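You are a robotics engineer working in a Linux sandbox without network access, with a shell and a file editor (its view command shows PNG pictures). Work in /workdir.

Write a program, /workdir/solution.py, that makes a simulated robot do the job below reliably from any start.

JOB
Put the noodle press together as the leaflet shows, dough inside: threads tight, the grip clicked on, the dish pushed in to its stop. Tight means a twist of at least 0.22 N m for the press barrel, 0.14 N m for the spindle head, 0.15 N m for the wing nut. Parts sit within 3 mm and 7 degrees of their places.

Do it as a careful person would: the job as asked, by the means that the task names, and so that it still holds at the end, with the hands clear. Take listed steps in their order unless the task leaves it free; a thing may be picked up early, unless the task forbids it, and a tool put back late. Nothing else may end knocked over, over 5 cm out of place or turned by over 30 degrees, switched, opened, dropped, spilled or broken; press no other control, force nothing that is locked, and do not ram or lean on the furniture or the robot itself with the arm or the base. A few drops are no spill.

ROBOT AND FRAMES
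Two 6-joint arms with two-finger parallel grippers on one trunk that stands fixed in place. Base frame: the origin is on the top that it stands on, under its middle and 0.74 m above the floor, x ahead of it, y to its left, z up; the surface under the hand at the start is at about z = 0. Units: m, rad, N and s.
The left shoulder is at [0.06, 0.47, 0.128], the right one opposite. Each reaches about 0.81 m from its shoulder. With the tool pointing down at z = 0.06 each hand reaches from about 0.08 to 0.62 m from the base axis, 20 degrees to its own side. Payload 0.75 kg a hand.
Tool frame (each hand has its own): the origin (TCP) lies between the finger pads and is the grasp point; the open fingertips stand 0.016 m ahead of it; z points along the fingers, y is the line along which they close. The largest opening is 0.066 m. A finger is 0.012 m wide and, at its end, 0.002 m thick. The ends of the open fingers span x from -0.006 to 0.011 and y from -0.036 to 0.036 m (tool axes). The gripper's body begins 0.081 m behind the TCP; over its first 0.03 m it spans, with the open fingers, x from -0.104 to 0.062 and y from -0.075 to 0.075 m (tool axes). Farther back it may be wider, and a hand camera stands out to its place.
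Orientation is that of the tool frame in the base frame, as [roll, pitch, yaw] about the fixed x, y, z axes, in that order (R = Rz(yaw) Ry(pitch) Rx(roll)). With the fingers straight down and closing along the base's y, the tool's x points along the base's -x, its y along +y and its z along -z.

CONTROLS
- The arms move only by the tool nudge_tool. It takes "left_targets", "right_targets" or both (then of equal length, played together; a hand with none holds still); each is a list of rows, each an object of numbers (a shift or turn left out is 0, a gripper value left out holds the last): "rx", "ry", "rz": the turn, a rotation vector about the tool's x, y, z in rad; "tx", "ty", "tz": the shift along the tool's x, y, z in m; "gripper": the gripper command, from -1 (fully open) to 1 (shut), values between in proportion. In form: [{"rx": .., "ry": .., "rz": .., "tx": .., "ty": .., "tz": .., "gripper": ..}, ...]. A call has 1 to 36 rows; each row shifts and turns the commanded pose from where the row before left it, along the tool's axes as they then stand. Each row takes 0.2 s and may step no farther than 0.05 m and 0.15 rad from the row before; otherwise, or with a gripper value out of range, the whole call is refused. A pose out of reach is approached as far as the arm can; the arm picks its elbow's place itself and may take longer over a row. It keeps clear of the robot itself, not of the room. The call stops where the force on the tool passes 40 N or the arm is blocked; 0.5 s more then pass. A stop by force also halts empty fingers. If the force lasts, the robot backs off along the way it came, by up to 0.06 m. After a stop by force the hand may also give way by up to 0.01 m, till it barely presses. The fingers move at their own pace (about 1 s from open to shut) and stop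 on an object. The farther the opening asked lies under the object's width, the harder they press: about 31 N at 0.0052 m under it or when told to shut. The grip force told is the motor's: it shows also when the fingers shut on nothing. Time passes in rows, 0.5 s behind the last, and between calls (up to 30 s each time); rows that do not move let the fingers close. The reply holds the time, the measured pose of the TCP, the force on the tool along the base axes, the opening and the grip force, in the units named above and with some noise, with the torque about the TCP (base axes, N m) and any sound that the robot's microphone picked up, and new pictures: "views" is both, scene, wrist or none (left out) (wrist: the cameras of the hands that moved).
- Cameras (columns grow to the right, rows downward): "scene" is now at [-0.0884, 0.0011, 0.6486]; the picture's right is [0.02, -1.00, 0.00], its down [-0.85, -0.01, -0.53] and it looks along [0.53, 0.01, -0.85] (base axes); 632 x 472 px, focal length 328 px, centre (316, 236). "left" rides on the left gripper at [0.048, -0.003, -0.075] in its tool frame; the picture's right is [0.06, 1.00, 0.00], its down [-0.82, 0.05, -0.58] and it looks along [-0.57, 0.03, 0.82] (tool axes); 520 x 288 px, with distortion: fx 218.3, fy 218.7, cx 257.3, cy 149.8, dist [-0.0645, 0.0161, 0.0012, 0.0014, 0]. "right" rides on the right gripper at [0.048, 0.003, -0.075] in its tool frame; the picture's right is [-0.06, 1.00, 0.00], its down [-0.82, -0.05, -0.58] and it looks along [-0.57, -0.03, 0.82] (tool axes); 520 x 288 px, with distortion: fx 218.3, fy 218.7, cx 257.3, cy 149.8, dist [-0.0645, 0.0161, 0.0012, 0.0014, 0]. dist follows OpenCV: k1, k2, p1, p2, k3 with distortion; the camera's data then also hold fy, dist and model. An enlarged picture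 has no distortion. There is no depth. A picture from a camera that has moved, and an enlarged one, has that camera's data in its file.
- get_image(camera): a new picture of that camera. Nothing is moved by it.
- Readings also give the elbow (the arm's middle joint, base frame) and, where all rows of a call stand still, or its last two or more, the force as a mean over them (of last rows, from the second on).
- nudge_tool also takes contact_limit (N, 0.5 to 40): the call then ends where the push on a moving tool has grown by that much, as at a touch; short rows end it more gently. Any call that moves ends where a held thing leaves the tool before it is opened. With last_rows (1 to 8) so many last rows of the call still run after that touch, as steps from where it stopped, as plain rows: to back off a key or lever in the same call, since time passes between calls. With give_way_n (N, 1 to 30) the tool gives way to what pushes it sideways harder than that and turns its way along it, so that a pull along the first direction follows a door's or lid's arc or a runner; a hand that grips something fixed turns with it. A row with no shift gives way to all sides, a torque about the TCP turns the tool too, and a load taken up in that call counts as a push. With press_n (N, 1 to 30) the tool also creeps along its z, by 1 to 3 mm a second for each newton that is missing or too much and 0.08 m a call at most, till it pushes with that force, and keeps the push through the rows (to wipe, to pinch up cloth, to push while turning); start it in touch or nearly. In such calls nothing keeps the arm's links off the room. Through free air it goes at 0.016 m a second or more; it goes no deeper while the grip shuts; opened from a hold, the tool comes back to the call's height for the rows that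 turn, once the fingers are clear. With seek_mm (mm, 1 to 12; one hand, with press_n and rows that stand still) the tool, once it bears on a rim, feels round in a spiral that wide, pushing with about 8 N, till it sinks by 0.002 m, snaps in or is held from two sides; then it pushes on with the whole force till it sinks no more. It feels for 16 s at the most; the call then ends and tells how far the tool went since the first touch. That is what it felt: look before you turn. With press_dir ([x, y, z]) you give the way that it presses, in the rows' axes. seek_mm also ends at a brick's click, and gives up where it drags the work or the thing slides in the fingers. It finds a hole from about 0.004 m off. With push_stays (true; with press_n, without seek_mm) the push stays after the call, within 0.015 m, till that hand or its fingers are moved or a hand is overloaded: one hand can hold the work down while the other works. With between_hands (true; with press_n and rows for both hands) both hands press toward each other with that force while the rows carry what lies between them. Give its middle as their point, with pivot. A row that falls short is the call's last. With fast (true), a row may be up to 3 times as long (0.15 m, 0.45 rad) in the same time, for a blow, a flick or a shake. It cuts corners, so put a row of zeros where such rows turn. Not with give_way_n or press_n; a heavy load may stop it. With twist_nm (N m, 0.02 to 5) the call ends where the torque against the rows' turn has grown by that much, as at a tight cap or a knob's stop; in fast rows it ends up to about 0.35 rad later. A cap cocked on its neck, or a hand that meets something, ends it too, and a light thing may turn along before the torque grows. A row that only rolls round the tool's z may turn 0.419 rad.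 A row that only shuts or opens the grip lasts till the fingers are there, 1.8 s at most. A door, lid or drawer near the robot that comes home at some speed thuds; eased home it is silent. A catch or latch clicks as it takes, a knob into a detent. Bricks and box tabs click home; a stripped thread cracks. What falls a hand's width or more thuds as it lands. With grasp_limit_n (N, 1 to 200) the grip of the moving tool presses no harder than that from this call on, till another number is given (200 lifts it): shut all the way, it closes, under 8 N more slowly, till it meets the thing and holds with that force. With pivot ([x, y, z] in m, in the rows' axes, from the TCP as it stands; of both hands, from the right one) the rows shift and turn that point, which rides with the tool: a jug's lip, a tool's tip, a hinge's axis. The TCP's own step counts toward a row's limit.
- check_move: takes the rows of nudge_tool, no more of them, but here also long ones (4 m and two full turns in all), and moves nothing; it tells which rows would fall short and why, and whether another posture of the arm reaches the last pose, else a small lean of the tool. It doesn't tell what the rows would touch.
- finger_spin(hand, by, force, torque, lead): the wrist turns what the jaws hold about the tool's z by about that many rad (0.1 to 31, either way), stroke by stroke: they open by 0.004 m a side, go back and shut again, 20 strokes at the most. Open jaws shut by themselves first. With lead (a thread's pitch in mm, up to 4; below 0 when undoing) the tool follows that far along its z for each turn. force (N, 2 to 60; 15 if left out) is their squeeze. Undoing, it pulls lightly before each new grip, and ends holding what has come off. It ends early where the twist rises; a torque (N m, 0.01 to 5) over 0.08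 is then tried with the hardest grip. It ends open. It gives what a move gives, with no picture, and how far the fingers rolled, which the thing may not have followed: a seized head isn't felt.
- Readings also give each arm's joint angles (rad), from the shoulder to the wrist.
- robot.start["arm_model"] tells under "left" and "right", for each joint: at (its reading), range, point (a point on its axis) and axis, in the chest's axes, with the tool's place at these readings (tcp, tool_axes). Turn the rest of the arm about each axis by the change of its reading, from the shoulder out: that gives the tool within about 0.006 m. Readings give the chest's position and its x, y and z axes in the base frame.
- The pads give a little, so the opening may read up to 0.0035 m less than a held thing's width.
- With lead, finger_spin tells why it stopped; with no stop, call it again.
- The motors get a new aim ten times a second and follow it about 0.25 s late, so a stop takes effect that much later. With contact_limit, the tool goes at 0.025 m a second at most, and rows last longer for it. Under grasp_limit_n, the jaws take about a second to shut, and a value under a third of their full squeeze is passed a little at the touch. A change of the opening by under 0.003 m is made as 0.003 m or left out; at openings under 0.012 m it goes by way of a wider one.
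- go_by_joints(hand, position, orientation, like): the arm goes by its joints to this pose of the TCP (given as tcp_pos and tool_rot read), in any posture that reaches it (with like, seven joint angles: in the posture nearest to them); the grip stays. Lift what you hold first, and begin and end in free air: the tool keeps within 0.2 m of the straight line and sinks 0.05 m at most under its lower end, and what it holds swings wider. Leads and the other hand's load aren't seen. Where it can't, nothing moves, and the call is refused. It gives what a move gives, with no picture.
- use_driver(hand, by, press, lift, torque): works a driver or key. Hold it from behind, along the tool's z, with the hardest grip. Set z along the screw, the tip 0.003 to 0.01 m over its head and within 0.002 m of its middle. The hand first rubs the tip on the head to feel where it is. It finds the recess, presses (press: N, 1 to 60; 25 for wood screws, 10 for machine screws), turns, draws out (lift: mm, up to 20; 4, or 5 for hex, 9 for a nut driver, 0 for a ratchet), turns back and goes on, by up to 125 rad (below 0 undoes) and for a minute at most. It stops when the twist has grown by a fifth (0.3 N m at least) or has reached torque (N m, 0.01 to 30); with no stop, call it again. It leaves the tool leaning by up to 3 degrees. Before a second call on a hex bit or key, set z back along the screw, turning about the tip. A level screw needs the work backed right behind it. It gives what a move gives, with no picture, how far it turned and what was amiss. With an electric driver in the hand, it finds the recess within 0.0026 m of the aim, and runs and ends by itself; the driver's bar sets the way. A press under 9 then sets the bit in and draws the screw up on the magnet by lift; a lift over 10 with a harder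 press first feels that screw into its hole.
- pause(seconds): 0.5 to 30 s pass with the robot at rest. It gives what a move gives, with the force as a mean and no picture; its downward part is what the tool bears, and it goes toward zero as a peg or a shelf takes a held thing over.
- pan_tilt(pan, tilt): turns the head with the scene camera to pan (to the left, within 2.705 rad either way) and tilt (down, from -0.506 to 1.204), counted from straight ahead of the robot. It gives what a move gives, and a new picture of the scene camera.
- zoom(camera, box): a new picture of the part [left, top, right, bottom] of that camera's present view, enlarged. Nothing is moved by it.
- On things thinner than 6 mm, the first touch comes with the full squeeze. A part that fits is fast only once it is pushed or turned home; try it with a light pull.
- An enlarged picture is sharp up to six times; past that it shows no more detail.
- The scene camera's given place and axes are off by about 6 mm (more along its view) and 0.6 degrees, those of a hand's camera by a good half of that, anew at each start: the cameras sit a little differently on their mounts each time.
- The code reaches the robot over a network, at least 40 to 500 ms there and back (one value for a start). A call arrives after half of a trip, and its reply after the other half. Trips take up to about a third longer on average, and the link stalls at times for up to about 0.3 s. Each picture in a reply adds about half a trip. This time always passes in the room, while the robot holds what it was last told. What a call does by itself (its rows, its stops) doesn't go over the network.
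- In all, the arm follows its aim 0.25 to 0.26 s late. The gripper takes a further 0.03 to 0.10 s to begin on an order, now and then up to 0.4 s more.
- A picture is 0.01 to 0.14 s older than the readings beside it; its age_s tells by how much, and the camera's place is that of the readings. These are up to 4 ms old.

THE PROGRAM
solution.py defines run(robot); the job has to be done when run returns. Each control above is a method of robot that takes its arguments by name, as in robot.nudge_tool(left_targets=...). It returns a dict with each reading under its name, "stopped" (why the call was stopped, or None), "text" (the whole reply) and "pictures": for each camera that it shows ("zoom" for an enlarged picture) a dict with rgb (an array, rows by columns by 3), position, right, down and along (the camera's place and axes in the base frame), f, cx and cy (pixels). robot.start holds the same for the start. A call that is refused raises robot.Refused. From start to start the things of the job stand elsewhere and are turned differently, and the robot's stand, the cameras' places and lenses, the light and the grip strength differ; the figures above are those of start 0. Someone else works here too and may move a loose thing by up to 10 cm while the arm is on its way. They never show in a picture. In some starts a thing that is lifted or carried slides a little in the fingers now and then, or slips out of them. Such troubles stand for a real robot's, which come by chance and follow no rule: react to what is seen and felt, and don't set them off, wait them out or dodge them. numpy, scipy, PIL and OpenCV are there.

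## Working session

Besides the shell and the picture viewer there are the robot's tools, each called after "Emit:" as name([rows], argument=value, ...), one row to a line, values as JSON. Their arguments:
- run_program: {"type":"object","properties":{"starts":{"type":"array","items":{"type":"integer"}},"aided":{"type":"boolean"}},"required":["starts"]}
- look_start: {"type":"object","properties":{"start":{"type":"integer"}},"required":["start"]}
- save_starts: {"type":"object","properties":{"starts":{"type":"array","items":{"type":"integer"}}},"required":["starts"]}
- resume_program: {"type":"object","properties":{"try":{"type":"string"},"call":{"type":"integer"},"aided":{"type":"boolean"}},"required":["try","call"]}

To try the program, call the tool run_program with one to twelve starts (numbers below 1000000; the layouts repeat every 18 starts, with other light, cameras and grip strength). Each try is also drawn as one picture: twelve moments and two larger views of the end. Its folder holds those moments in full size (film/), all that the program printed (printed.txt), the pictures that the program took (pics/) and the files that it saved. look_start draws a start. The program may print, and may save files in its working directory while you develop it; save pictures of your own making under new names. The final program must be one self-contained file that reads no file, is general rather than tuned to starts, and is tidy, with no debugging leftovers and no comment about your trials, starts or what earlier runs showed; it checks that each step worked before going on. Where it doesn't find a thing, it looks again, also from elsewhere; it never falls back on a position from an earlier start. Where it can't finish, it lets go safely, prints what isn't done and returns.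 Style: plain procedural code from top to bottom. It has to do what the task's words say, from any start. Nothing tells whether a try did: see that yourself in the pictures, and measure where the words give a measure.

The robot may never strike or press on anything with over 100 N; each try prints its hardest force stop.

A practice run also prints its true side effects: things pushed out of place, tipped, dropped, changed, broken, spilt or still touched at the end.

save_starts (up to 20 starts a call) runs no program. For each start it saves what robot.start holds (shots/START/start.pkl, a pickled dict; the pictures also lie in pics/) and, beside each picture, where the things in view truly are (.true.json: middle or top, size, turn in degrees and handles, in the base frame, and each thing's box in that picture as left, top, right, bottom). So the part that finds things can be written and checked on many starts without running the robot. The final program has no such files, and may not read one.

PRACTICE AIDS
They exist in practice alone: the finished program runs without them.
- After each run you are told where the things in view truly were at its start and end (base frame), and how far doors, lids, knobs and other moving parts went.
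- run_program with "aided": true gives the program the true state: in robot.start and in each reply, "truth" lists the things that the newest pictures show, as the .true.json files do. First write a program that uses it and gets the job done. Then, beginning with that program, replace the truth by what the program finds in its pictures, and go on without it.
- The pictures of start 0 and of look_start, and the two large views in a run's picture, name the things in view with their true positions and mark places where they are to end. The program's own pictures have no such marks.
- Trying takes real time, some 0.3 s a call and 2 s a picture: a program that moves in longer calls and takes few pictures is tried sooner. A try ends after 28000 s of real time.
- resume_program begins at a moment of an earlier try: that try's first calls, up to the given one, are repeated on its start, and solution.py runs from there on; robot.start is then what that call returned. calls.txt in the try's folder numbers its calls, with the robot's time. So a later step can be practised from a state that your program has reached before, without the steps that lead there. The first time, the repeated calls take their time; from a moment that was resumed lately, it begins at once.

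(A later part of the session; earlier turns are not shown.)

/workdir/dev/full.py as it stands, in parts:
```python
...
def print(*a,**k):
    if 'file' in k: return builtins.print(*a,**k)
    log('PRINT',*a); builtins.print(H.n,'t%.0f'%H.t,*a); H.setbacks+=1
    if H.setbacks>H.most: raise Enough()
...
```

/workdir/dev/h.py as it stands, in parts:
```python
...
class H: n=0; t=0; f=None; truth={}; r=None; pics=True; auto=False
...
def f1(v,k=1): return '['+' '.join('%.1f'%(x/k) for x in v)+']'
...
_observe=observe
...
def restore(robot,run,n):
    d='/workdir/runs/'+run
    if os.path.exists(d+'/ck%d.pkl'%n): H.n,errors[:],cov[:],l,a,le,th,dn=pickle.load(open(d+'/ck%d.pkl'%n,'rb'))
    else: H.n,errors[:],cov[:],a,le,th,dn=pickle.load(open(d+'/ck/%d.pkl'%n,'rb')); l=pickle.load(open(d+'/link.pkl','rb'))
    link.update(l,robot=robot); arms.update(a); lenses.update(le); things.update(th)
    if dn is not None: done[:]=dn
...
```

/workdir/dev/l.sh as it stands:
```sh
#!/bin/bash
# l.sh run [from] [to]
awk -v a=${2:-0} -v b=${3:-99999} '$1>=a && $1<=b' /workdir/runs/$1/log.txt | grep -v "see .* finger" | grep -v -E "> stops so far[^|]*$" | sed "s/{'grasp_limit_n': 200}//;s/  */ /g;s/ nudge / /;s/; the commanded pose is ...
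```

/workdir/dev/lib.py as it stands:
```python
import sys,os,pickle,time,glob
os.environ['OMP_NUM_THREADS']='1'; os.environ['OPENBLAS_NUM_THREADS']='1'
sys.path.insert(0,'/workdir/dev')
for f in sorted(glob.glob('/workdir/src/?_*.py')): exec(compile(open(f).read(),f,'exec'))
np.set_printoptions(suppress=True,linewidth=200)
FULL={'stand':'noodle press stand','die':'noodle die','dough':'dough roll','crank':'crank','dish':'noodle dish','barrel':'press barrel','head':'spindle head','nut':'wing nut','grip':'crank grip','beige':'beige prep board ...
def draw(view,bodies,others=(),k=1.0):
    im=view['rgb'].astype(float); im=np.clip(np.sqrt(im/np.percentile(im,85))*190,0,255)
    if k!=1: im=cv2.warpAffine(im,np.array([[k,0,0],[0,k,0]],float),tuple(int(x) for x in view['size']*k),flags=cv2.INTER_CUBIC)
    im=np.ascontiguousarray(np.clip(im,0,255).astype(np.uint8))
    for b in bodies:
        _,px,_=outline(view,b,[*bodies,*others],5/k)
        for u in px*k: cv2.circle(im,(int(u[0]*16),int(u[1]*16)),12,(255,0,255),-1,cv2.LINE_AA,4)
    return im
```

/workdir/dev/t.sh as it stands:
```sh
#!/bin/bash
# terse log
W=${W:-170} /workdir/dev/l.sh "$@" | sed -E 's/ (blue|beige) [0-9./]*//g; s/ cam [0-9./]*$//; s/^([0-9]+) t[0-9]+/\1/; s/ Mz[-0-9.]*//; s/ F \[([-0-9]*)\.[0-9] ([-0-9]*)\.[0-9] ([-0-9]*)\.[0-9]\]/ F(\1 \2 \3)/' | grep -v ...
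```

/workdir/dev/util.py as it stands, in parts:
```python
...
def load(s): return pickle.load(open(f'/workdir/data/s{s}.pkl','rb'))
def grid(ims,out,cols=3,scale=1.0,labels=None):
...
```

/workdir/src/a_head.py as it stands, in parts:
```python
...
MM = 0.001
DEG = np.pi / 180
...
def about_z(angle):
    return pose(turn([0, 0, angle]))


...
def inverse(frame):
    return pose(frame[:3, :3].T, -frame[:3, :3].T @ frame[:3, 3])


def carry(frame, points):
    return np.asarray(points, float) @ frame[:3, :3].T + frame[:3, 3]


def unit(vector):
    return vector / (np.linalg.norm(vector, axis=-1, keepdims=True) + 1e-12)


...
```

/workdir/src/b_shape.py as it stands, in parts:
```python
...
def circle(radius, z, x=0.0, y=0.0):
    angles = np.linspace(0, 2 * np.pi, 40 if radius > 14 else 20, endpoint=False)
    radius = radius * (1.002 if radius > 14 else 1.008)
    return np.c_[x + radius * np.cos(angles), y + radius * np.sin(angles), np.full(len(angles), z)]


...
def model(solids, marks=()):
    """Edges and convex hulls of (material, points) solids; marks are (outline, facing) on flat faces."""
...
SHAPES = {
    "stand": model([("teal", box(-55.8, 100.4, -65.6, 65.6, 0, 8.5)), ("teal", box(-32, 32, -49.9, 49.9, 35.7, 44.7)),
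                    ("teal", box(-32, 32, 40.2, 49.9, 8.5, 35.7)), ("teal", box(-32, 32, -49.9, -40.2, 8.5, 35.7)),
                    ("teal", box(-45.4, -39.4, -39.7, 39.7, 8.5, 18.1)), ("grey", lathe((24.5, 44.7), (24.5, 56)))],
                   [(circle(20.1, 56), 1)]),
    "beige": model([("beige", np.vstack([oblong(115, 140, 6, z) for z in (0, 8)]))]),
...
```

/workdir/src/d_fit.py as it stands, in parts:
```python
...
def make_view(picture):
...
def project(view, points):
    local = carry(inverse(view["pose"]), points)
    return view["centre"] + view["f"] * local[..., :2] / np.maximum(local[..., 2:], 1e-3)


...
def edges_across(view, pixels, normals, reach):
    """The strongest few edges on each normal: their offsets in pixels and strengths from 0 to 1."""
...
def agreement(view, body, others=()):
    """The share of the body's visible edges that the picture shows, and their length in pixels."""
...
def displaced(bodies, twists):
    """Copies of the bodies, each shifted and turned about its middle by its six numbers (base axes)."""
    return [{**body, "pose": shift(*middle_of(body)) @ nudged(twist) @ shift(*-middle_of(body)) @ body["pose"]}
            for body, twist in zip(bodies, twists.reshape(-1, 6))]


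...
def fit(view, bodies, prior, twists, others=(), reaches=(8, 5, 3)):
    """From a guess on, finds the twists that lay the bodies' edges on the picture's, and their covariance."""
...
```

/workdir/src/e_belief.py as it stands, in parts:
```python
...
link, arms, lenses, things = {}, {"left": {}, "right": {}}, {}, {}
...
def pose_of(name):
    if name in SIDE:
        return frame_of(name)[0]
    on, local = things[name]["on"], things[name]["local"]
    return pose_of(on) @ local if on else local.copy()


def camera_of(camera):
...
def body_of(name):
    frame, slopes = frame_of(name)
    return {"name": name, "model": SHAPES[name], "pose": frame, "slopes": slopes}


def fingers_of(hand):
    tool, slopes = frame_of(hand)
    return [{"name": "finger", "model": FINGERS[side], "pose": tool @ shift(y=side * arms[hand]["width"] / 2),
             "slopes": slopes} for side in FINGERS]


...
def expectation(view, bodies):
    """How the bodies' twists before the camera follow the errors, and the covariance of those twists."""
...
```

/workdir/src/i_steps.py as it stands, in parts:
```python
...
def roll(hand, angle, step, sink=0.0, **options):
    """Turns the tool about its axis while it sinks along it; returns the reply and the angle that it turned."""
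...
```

View /tmp/a.png

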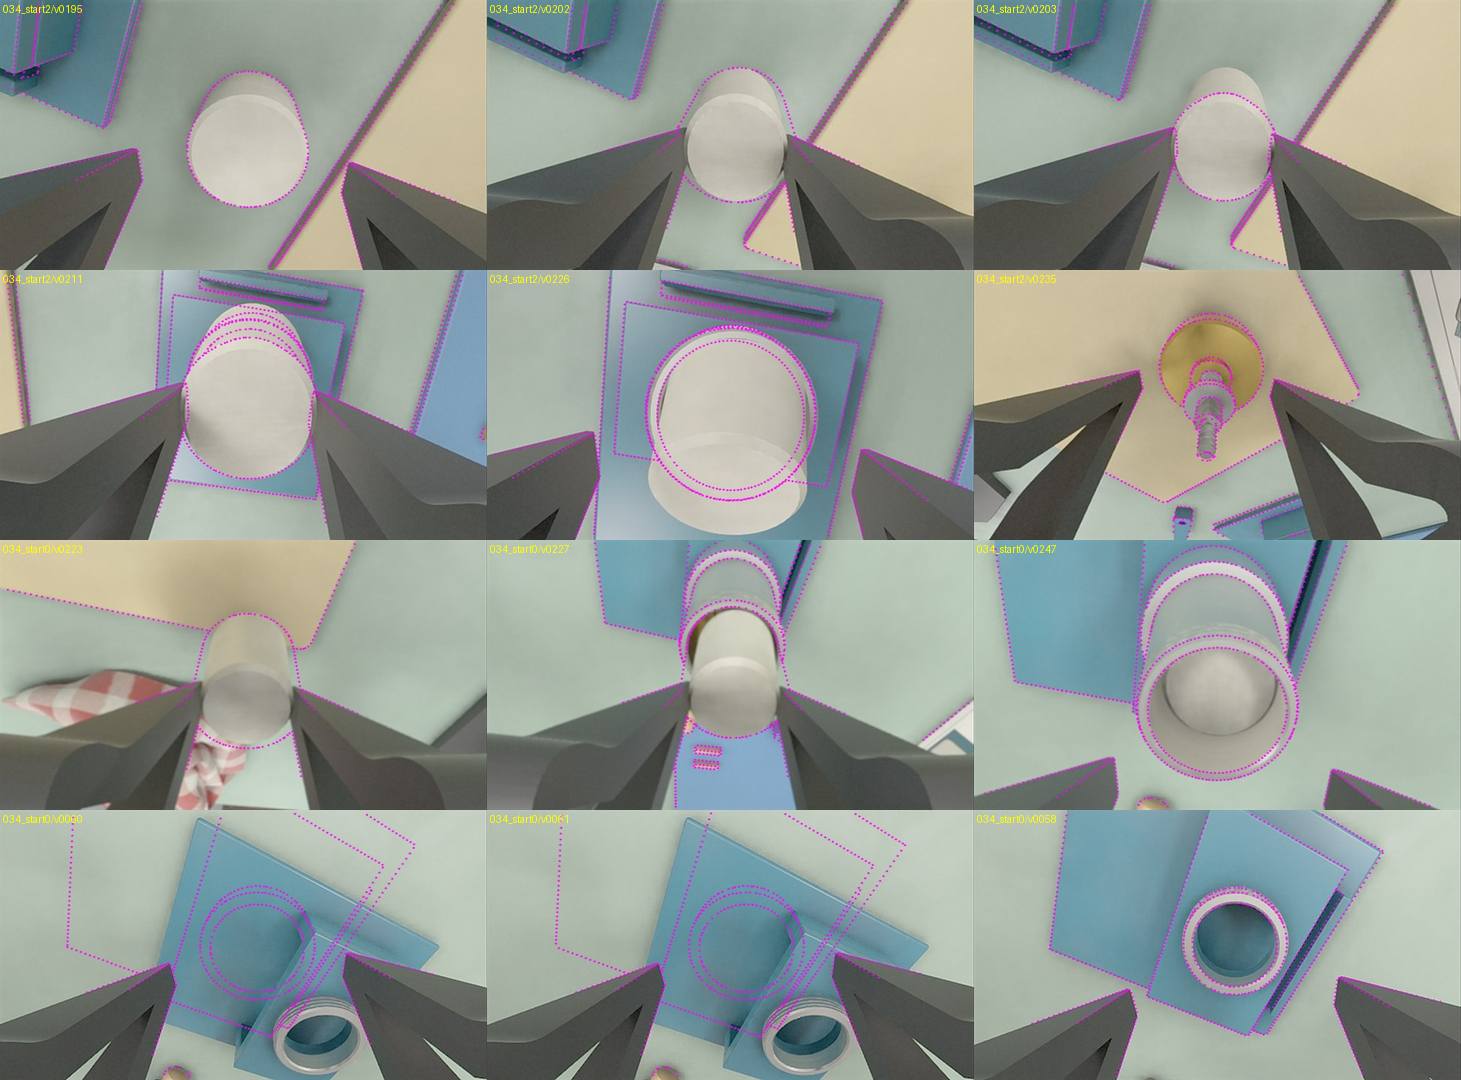

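```bash
cd /workdir; dev/t.sh 034_start1 153 164 | cut -c1-150; echo ...3; dev/t.sh 034_start3 226 270 | cut -c1-130 | grep -v "see scene"
```

```text
153 L 9 [412.1 416.5 64.7] z[-30.9 -18.8]v yaw-149 F(11 1 -2) w65.5/0 
154 see left barrel 0.71/0.4
155 L 7 [396.1 406.4 42.2] z[-31.5 -18.3]v yaw-148 F(9 -0 -2) w65.5/0 
156 L 4 [394.7 406.5 39.6] z[-31.8 -17.8]v yaw-148 F(1 0 3) w65.5/0 
157 L 1 [394.1 406.0 38.5] z[-32.1 -17.7]v yaw-148 F(2 0 4) w49.0/34 
158 L 7 [395.4 406.4 74.4] z[-32.1 -17.5]v yaw-148 F(-2 0 0) w0.0/26 stopped in row 7 (left hand): the held thing left the tool
158 PRINT the barrel: the barrel has left the fingers
159 L 1 [395.9 406.5 74.0] z[-32.0 -17.5]v yaw-148 F(1 -0 1) w17.9/0 
160 L 8 [423.5 422.6 108.7] z[-32.4 -17.7]v yaw-148 F(-11 -0 -0) w17.9/0 
161 L 12 [248.7 498.4 282.2] z[0.6 0.2]v yaw-180 F(5 -0 4) w17.9/0 
163 see scene stand 0.70/0.0 head 0.73/0.0 dough 0.84/0.0 die 0.87/0.1 crank 0.87/0.1
163 see scene stand 0.65/0.2 dish 0.79/0.0 die 0.90/0.2 grip 0.79/0.0 nut 0.66/0.1
163 DO locate barrel
164 see scene barrel 0.76/0.4
164 DO lower barrel 
164 DO take barrel L-55 c0.6

...3

226 L 4 [205.0 -15.6 155.3] z[2.8 3.1]v yaw-166 F(2 -15 4) w34.8/3 
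227 L 4 [203.0 -15.8 148.6] z[2.9 3.2]v yaw-166 F(-0 -0 4) w34.6/3 
228 L 4 [202.3 -15.9 144.4] z[2.9 3.4]v yaw-166 F(-0 -2 6) w34.8/4 
229 L 4 [203.4 -15.8 139.9] z[3.0 3.5]v yaw-166 F(0 -1 7) w34.8/3 
230 L 4 [203.3 -15.6 139.3] z[3.0 3.5]v yaw-166 F(-0 -0 5) w34.8/4 
231 L 1 [203.1 -14.9 137.8] z[2.9 3.8]v yaw-166 F(-2 -0 3) w52.9/0 
232 L 6 [202.3 -16.7 166.6] z[2.9 3.8]v yaw-166 F(-3 13 -4) w52.9/0 
233 see left stand 0.64/1.1
234 see left stand 0.66/0.1
234 dough True False (np.float64(0.433732335444373), np.float64(0.0015942905128873974), 0.4212077461344274)
234 STEP the head
235 L 24 [247.3 502.5 277.9] z[-0.3 -1.6]v yaw180 F(5 -0 4) w52.9/0 
237 DO lower head 
237 DO take head L-55 c0.2
238 L 1 [247.0 502.5 277.8] z[-0.3 -1.6]v yaw180 F(4 -1 3) w65.9/0 
239 L 28 [359.0 208.6 98.5] z[30.2 13.1]v yaw22 F(-1 2 2) w65.9/0 
240 see left head 0.74/2.2
241 L 7 [379.5 215.6 66.4] z[29.5 13.4]v yaw22 F(-2 1 3) w65.9/0 
242 see left head 0.75/0.6
243 L 7 [399.1 220.4 44.3] z[29.8 12.3]v yaw23 F(-5 5 1) w65.9/0 
244 L 4 [398.4 223.3 43.1] z[29.7 12.8]v yaw23 F(1 -0 3) w65.9/0 
245 L 1 [397.7 223.7 43.2] z[29.6 13.1]v yaw23 F(-0 2 3) w57.0/27 
246 L 7 [395.4 223.2 74.6] z[29.2 13.3]v yaw23 F(0 -0 -8) w57.0/27 
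247 see left head 0.72/0.6
247 DO set_down head [420.0 240.0 8.0] z[0.0 0.0]^ yaw-0
248 L 34 [418.4 244.6 58.6] z[-0.3 -47.5]v yaw89 F(0 -1 1) w57.0/27 
249 see left head 0.76/0.3
249 see left stand 0.59/4.8
250 L 7 [420.3 245.2 35.9] z[-0.1 -47.5]v yaw90 F(-5 0 1) w57.0/27 
251 L 4 [419.0 245.2 29.2] z[-0.4 -47.6]v yaw89 F(0 -0 4) w57.0/27 
252 L 4 [419.4 245.0 29.0] z[-0.2 -47.7]v yaw89 F(-5 0 7) w57.0/27 
253 L 4 [419.3 245.1 29.1] z[-0.2 -47.7]v yaw90 F(-3 -0 2) w57.0/27 
254 L 1 [419.3 245.1 28.9] z[-0.4 -47.7]v yaw89 F(-1 -0 3) w65.9/0 
255 L 10 [419.6 293.9 63.9] z[-0.4 -47.8]v yaw89 F(-1 -1 -6) w65.9/0 
256 see left stand 0.67/1.5 dish 0.73/2.2 head 0.72/1.7 crank 0.70/2.0
256 DO take head L+0 c0.0
257 L 1 [420.7 293.8 64.1] z[-0.2 -47.8]v yaw89 F(0 -0 -6) w65.9/0 
258 L 31 [419.6 242.0 102.8] z[-0.2 -1.0]v yaw118 F(0 -0 2) w65.9/0 
259 see left head 0.63/0.7
260 L 7 [418.0 239.7 61.4] z[-0.4 -0.3]v yaw118 F(1 0 3) w65.9/0 
261 see left head 0.61/0.4
262 L 6 [419.3 238.8 32.8] z[-0.1 0.1]v yaw118 F(2 0 4) w65.9/0 
263 L 1 [419.3 239.3 31.8] z[-0.1 0.3]v yaw118 F(-0 1 4) w57.5/27 
264 L 7 [418.1 239.7 62.8] z[-0.3 0.6]v yaw118 F(1 1 -7) w57.5/27 
265 see left head 0.62/1.0
266 L 32 [223.7 -6.8 159.0] z[1.9 1.1]v yaw13 F(2 14 1) w57.2/26 
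267 see left NONE
267 see left crank 0.81/1.8
268 see left NONE
268 see left crank 0.80/0.2
268 PRINT the head: the head has slid in the fingers
268 DO put_away head
269 L 8 [205.5 -12.0 192.8] z[0.8 1.3]v yaw11 F(-4 15 -8) w57.2/26 
270 L 15 [294.7 237.0 68.4] z[-0.2 0.8]v yaw10 F(-1 -0 2) w57.2/26 
```

```bash
cd /workdir; dev/t.sh 034_start3 412 426 | cut -c1-150;  dev/t.sh 034_start3 476 490 | cut -c1-150; dev/t.sh 034_start3 80 92 | cut -c1-120; grep -h "heard" runs/034_start?/log.txt | cut -c1-80
```

```text
413 R 8 [202.7 -15.6 146.1] z[-0.5 -2.0]v yaw-82 F(-3 -11 -2) w65.9/0 
414 see right stand 0.72/0.4 barrel 0.70/0.4 head 0.68/0.4
415 square 0 1.2299782 0.4135083
415 DO lower crank 
415 DO take crank R+0 c0.1
416 R 1 [201.1 -13.8 145.6] z[-0.6 -1.6]v yaw-81 F(-0 -0 2) w28.1/0 
417 R 30 [234.1 -234.8 101.0] z[-4.2 -26.6]v yaw159 F(0 0 3) w28.1/0 
418 see right dish 0.73/0.7 crank 0.71/0.8
419 R 7 [230.1 -254.7 68.4] z[-4.1 -26.3]v yaw158 F(4 8 -1) w28.1/0 
420 see right dish 0.73/0.5 crank 0.68/0.6
421 R 6 [229.7 -269.9 42.1] z[-4.1 -26.0]v yaw158 F(0 1 3) w28.1/0 
422 R 1 [229.6 -270.4 41.8] z[-4.0 -26.0]v yaw158 F(0 2 2) w7.0/27 
423 R 7 [229.5 -271.0 73.7] z[-4.0 -26.2]v yaw157 F(-1 -2 -0) w0.0/21 stopped in row 6 (right hand): the held thing left the tool
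423 PRINT the crank: the crank has left the fingers
424 R 1 [229.4 -271.2 73.8] z[-4.1 -26.2]v yaw157 F(-2 -2 0) w18.1/0 
425 R 9 [232.3 -248.8 117.0] z[-4.2 -26.4]v yaw157 F(0 -0 -5) w18.1/0 
426 R 15 [249.6 -499.3 278.2] z[-0.1 1.0]v yaw-180 F(5 0 3) w18.1/0 


476 R 4 [200.0 -12.1 208.1] z[-0.1 -1.0]v yaw-175 F(-3 -9 -4) w21.6/27 
477 R 4 [201.0 -11.7 211.5] z[0.2 -0.5]v yaw-175 F(1 7 -1) w21.6/27 
478 R 4 [200.5 -12.4 210.7] z[0.1 -0.7]v yaw-175 F(4 15 3) w21.6/27 
479 see right crank 0.78/0.0
479 see right stand 0.66/0.2 head 0.91/0.1
480 R 4 [199.5 -12.8 203.1] z[0.2 -0.8]v yaw-175 F(4 17 3) w21.6/27 
481 R 4 [199.4 -12.2 197.4] z[-0.1 -0.9]v yaw-175 F(0 1 3) w21.6/27 
482 R 4 [200.9 -13.0 191.4] z[0.2 -1.0]v yaw-175 F(4 17 3) w21.6/27 
483 R 4 [200.0 -12.7 184.5] z[0.0 -1.0]v yaw-175 F(5 14 3) w21.6/27 
484 R 4 [199.9 -12.8 180.5] z[0.0 -1.0]v yaw-175 F(4 13 4) w21.6/27 
485 R 4 [200.0 -12.7 178.7] z[0.0 -1.0]v yaw-175 F(2 4 14) w21.6/27 
485 DO release_on crank
486 R 4 [200.0 -12.7 178.7] z[0.0 -1.0]v yaw-175 F(0 -0 6) w21.3/27 
487 R 1 [200.0 -12.7 177.5] z[0.0 -1.0]v yaw-175 F(0 0 4) w39.4/0 
488 R 7 [199.1 -12.1 206.3] z[-0.1 -1.1]v yaw-175 F(-3 -14 -5) w39.4/0 
489 see right stand 0.66/0.4 barrel 0.82/0.4 head 0.86/0.4 crank 0.81/1.0
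489 MISFIT crank [0.3 1.9 3.1] False
489 PRINT the crank: the crank does not sit in its place: 0.3 mm aside, 1.9 mm up, 3.1 degrees
489 stand [199.6 -13.1 -1.9] z[0.0 0.3]^ yaw-168
489[358.5 204.9 -0.6] z[0.1 0.1]^ yaw175
489[338.1 -353.7 -0.1] z[-0.0 0.0]^ yaw1
489 leaflet [499.4 -76.9 0.0] z[0.0 0.0]^ yaw-0
489 dish [276.9 -365.1 8.5] z[0.0 0.1]^ yaw179
489 dough barrel [198.6 -12.4 61.0] z[0.1 0.3]^ yaw-35
489 barrel stand [199.1 -12.8 44.0] z[-0.3 0.6]^ yaw-35
489 die stand [199.0 -12.1 51.7] z[1.4 0.8]^ yaw52
489 grip [472.4 -395.9 10.5] z[55.1 15.6]^ yaw106
489 nut [413.5 -581.8 10.4] z[-48.6 30.3]v yaw-122
489 head barrel [199.1 -12.9 103.6] z[-0.3 0.0]^ yaw94
489 crank [198.9 -12.7 160.0] z[-3.3 -0.5]^ yaw-176
489 left [1.2 0.7 -0.6 -3.6 -0.4 -3.0] [3.0 -4.3 1.3] [-2.2 3.0 -1.8] [0.1 0.1 0.3]
489 right [0.3 0.2 -0.1 -1.8 1.9 -2.5] [8.0 -1.8 1.2] [0.2 2.0 2.0] [0.0 0.4 -0.3]
489 END cpu 87


80 L 4 [209.3 -13.3 75.8] z[-17.6 -19.2]v yaw-126 F(4 -9 -3) w47.0/26 
81 see left die 0.91/0.1
81 see left stand 0.59/0.2
82 L 4 [208.8 -13.5 76.0] z[-18.7 -18.7]v yaw-126 F(-5 8 -1) w47.0/26 
83 L 4 [209.6 -13.9 73.3] z[-18.8 -19.0]v yaw-126 F(1 -1 4) w47.0/26 
83 DO release_on die 
84 L 4 [209.6 -13.9 73.3] z[-18.8 -19.0]v yaw-126 F(-2 3 2) w47.0/26 
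85 L 1 [209.1 -14.0 72.7] z[-19.1 -19.1]v yaw-126 F(-1 0 3) w65.1/0 
86 L 6 [219.0 -4.7 100.3] z[-19.1 -19.2]v yaw-125 F(-0 -0 -5) w65.1/0 
87 see left stand 0.58/0.6 die 0.95/1.3
87 MISFIT die [0.6 2.3 1.6] False
87 PRINT the die: the die does not sit in its place: 0.6 mm aside, 2.3 mm up, 1.6 degrees
88 L 1 [219.2 -5.1 101.0] z[-19.0 -19.3]v yaw-125 F(-0 -1 -5) w65.1/0 
89 L 8 [235.4 13.0 145.8] z[-19.3 -19.3]v yaw-125 F(0 -0 -5) w65.1/0 
90 L 22 [245.9 502.6 277.9] z[0.2 -1.6]v yaw-180 F(5 -0 5) w65.1/0 
92 see scene stand 0.70/0.2 head 0.70/0.2 dough 0.74/0.2 barrel 0.77/0.1 die 0.95/1.0
92 see scene stand 0.69/0.2 dish 0.81/0.1 die 0.91/0.2 crank 0.76/0.2 grip 0.73/0.2 nut 0.68/0.2
92 DO lower die 
92 DO take die L+0 c0.3

748 t1566     > heard: snap | stops so far: 6, the hardest at 51 N
432 t910     > heard: thud
```

```bash
cd /workdir; dev/t.sh 034_start2 240 262 | cut -c1-150; dev/t.sh 034_start2 428 434 | cut -c1-150; ls runs/034_start2/pics | sed -n '1,3p'; ls runs/034_start2/film; ls runs/034_start2/v02[3-6]*
```

```text
240 L 1 [398.2 322.8 67.4] z[0.3 0.3]v yaw42 F(-2 1 -0) w37.4/0 
241 L 9 [396.3 323.1 113.1] z[-0.2 0.5]v yaw42 F(0 0 -8) w37.4/0 
242 L 25 [248.8 499.6 280.5] z[0.4 -0.8]v yaw180 F(5 -0 2) w37.4/0 
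244 see scene stand 0.72/0.1 barrel 0.61/0.0 crank 0.82/0.0
244 see scene stand 0.71/0.0 dish 0.77/0.1 grip 0.85/0.1 nut 0.85/0.0
244 DO locate head
246 DO locate head
248 DO search head
249 L 18 [204.8 121.0 225.7] z[0.8 1.1]v yaw171 F(-3 9 -7) w37.4/0 
250 see left barrel 0.51/1.4 crank 0.49/1.9 grip 0.82/1.6
251 DO locate head
256 L 18 [249.7 499.6 278.1] z[0.1 -0.7]v yaw180 F(5 -2 1) w37.4/0 
257 R 18 [201.9 -121.5 225.8] z[-0.3 -0.8]v yaw-170 F(-3 -10 -5) w66.1/0 
258 see right stand 0.69/0.9 dish 0.72/0.7 crank 0.90/1.0 grip 0.78/0.8 nut 0.84/0.9
259 DO locate head
261 R 18 [250.6 -499.6 275.4] z[-0.3 1.0]v yaw-180 F(5 1 5) w66.1/0 
262 L 13 [300.7 302.1 227.8] z[-0.2 0.5]v yaw121 F(-5 5 -7) w37.4/0 


432 R 13 [249.8 -499.7 279.8] z[-0.2 0.6]v yaw-180 F(5 -0 3) w66.1/0 
432 > heard: thud
433 L 13 [301.3 301.5 230.1] z[0.2 0.5]v yaw-140 F(-4 4 -4) w37.4/0 

000_left.json
000_left.png
000_right.json
00_0s.png
01_39s.png
02_110s.png
03_158s.png
04_224s.png
05_314s.png
06_492s.png
07_678s.png
08_841s.png
09_986s.png
10_1219s.png
11_1416s.png
runs/034_start2/v0233.jpg
runs/034_start2/v0235.jpg
runs/034_start2/v0250.jpg
runs/034_start2/v0258.jpg
runs/034_start2/v0263.jpg
```

View /workdir/runs/034_start2/film.png

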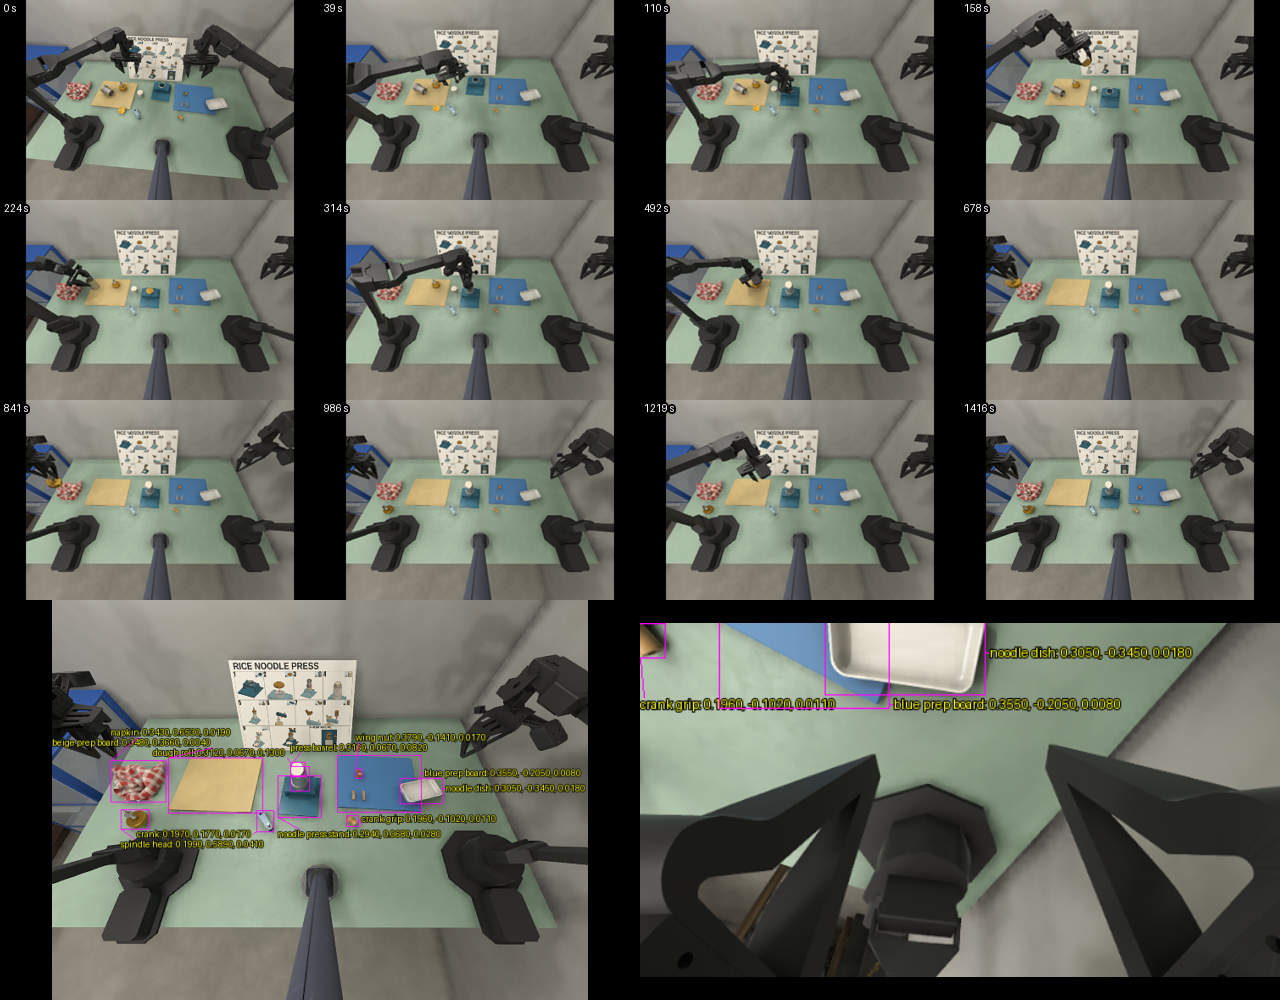

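```bash
cd /workdir; ls runs/034_start3/v0[23]* | tr '\n' ' ' | sed 's/runs.034_start3.//g'; python - <<'E'
import sys,glob
sys.path.insert(0,'dev')
from util import *
fs=['034_start3/v0233','034_start3/v0265','034_start3/v0267','034_start3/v0268','034_start3/v0320','034_start3/v0489','034_start3/v0087','034_start1/v0395','034_start1/v0670']
grid([np.array(Image.open(f'runs/{f}.jpg')) for f in fs],'/tmp/a.png',3,0.75,labels=fs)
E
```

```text
v0205.jpg v0207.jpg v0211.jpg v0212.jpg v0214.jpg v0219.jpg v0221.jpg v0233.jpg v0234.jpg v0240.jpg v0242.jpg v0247.jpg v0249.jpg v0256.jpg v0259.jpg v0261.jpg v0265.jpg v0267.jpg v0268.jpg v0284.jpg v0286.jpg v0293.jpg v0296.jpg v0297.jpg v0302.jpg v0307.jpg v0319.jpg v0320.jpg v0326.jpg v0327.jpg v0334.jpg v0335.jpg v0347.jpg v0349.jpg v0357.jpg v0366.jpg v0372.jpg v0377.jpg v0379.jpg 
```

View /tmp/a.png

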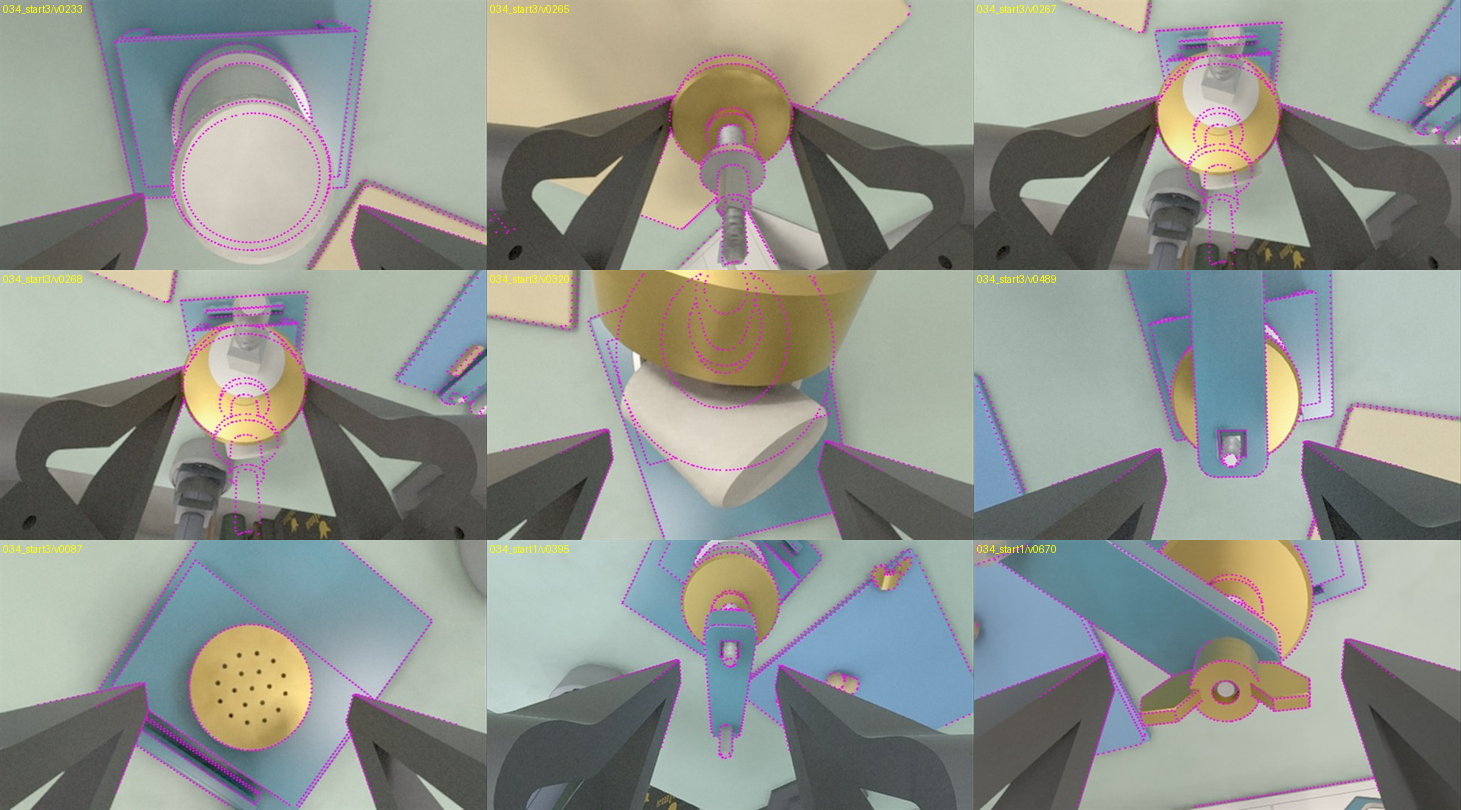

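```bash
cd /workdir; cat dev/replay.py; ls runs/034_start2/pics | sed -n '60,64p'; cat > /tmp/t.py <<'E'
exec(open('/workdir/dev/h.py').read())
import json
from util import *
H.f=open('/dev/null','w')
def pic(run,n):
    f=glob.glob(f'/workdir/runs/{run}/pics/{n:03d}_*.png')
    d=json.load(open(f[0][:-4]+'.json')); d['rgb']=np.array(Image.open(f[0]).convert('RGB')); return d
print(sorted(os.listdir('/workdir/runs/034_start2/pics'))[-6:]); print(open(sorted(glob.glob('/workdir/runs/034_start2/pics/*.json'))[40]).read()[:600])
E
python /tmp/t.py; grep -n zoom runs/034_start2/calls.txt | sed -n '1,2p;58,64p'
```

```text
exec(open('/workdir/dev/x.py').read())
import json
H.f=sys.stdout; H.pics=False
def picture(f):
    j=json.load(open(f[:-4]+'.json')); j['rgb']=np.array(Image.open(f).convert('RGB')); return j
def view_from(f,camera):
    v=make_view(picture(f)); v['camera']=camera; v['pose']=camera_of(camera)[0]; return v
048_zoom.png
055_zoom.json
055_zoom.png
058_zoom.json
058_zoom.png
['715_zoom.json', '715_zoom.png', '716_zoom.json', '716_zoom.png', '717_zoom.json', '717_zoom.png']
{"position": [0.2524, 0.0737, 0.1465], "right": [0.0824, 0.9966, -0.0065], "down": [0.6581, -0.0495, 0.7513], "along": [0.7484, -0.0663, -0.6599], "f": 294.1, "cx": 280.3, "cy": 216.2, "age_s": 0.02}
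4:4 9.8 s zoom
5:5 10.3 s zoom
153:153 314.0 s zoom
161:161 332.2 s zoom
170:170 355.7 s zoom
185:185 386.9 s zoom
188:188 397.9 s zoom
189:189 398.4 s zoom
193:193 407.0 s zoom
```

```bash
cd /workdir; cat > dev/replay.py <<'E'
exec(open('/workdir/dev/h.py').read())
import json
H.f=sys.stdout; H.pics=False
def picture(f):
    j=json.load(open(f[:-4]+'.json')); j['rgb']=np.array(Image.open(f).convert('RGB')); return j
def view_from(f,camera):
    v=make_view(picture(f)); v['camera']=camera; v['pose']=camera_of(camera)[0]; return v
def view_of(run,n,camera):
    """the n-th call of a run, a zoom"""
    calls=[l.split() for l in open(f'/workdir/runs/{run}/calls.txt')]
    k=sum(c[3]=='zoom' for c in calls if int(c[0])<=n)
    assert calls[n-1][3]=='zoom'
    return view_from(sorted(glob.glob(f'/workdir/runs/{run}/pics/*_zoom.png'),key=lambda f:int(f.split('/')[-1].split('_')[0]))[k-1],camera)
E
cat > /tmp/t.py <<'E'
exec(open('/workdir/dev/replay.py').read())
from util import *
H.f=open('/dev/null','w'); ims=[]
for run,n in (('034_start2',202),('034_start0',223),('034_start3',211)):
    restore(None,run,n-1); v=view_of(run,n,'left'); _observe(v,fingers_of('left')); v['pose']=camera_of('left')[0]
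    print(run,arms['left']['width'],things['dough']['on'])
    best=[]
    for sx in (1,1.03,1.06):
      for sy in (0.8,0.83,0.86,0.89,0.92):
        b=body_of('dough'); a=inverse(things['dough']['local'])[:2,1]
        b.update(model=model([('grey',SHAPES['dough']['points']/MM*[sx,sy,1])]),pose=b['pose']@about_z(np.arctan2(-a[0],a[1])))
        sl,prior=expectation(v,[b]); o=fingers_of('left')
        tw,_=fit(v,[b],prior,np.zeros(6),o); m=displaced([b],tw)[0]
        best.append((round(agreement(v,m,o)[0],2),sx,sy,f1(tw[:3],MM),f1(tw[3:],DEG),m))
    best.sort(key=lambda b:-b[0])
    for b in best[:4]: print('  ',b[:5])
    ims.append(draw(v,[best[0][5]]+o,k=1.25))
grid(ims,'/tmp/a.png',3,0.75)
E
python /tmp/t.py
```

```text
034_start2 0.0336 left
   (0.71, 1, 0.83, '[-0.2 -0.2 0.0]', '[-0.3 -0.1 1.2]')
   (0.69, 1, 0.86, '[0.6 -0.0 -1.4]', '[-0.7 0.4 0.8]')
   (0.67, 1.06, 0.92, '[1.9 0.6 -4.6]', '[-1.7 -1.6 -1.2]')
   (0.66, 1.03, 0.89, '[0.7 0.2 -2.1]', '[-1.6 -2.2 -1.8]')
034_start0 0.0337 left
   (0.72, 1.06, 0.89, '[-0.4 3.7 -6.1]', '[-0.9 -0.1 -0.2]')
   (0.69, 1, 0.86, '[-0.2 1.2 -3.5]', '[-0.0 -0.1 -0.2]')
   (0.68, 1.03, 0.86, '[-0.3 1.9 -4.1]', '[-0.2 -0.1 0.1]')
   (0.67, 1.03, 0.89, '[-0.3 3.0 -5.4]', '[-0.6 -0.2 -0.6]')
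034_start3 0.0346 left
   (0.74, 1.06, 0.92, '[0.7 -2.5 -5.2]', '[1.2 0.3 -0.0]')
   (0.72, 1.03, 0.92, '[0.6 -2.0 -4.1]', '[1.6 0.2 -0.0]')
   (0.71, 1.03, 0.89, '[0.4 -1.2 -2.7]', '[0.9 0.3 -0.2]')
   (0.68, 1, 0.89, '[0.3 -0.7 -1.7]', '[0.9 0.2 -0.0]')
```

View /tmp/a.png

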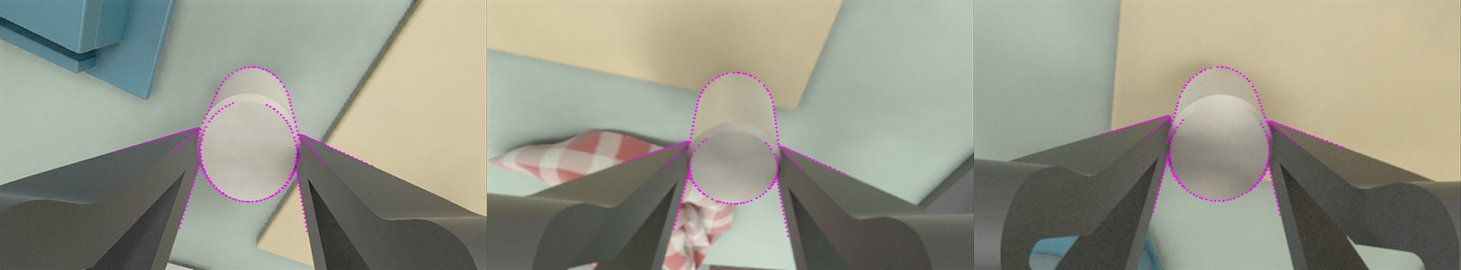

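```bash
cd /workdir; cat > /tmp/t.py <<'E'
exec(open('/workdir/dev/replay.py').read())
from util import *
H.f=open('/dev/null','w'); ims=[]
for run,n in (('034_start0',247),('034_start1',281),('034_start2',226),('034_start3',233)):
    restore(None,run,n); v=view_of(run,n,'left')
    out=[]; bs=[]
    for r,z in ((21.5,75),(20.3,53),(18.7,55)):
        pts=carry(pose_of('barrel'),np.vstack([circle(r,z),carry(about_z(0.078),circle(r,z))])*MM)
        ang=np.arctan2(*carry(inverse(pose_of('barrel')),pts)[:,1::-1].T); pts=pts[np.argsort(ang)]
        px=project(v,pts); nm=unit(np.roll(px,1,0)-np.roll(px,-1,0))[:,::-1]*[1,-1]
        mouth=project(v,carry(pose_of('barrel'),circle(22 if z==75 else 20.5,75)*MM)).astype(np.float32)
        k=np.array([cv2.pointPolygonTest(mouth,tuple(map(float,p)),False)>0 for p in px])
        o,s=edges_across(v,px[k],nm[k],6)
        out.append('%.2f/%.2f(%d)'%((s*np.exp(-0.5*(o/1.5)**2)).max(1).mean(),(s*np.exp(-0.5*(o/3)**2)).max(1).mean(),k.sum())); bs.append(px[k])
    print(run,out)
    im=draw(v,[],k=1.0)
    for p in np.vstack(bs): cv2.circle(im,tuple(map(int,p)),1,(255,0,255),-1)
    ims.append(im)
grid(ims,'/tmp/a.png',2,1.2)
E
python /tmp/t.py
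```

```text
034_start0 ['0.53/0.61(80)', '0.50/0.65(40)', '0.43/0.60(44)']
034_start1 ['0.63/0.71(80)', '0.61/0.79(40)', '0.64/0.82(44)']
034_start2 ['0.22/0.32(80)', '0.01/0.02(80)', '0.01/0.01(80)']
034_start3 ['0.04/0.13(80)', '0.01/0.02(45)', '0.01/0.02(51)']
```

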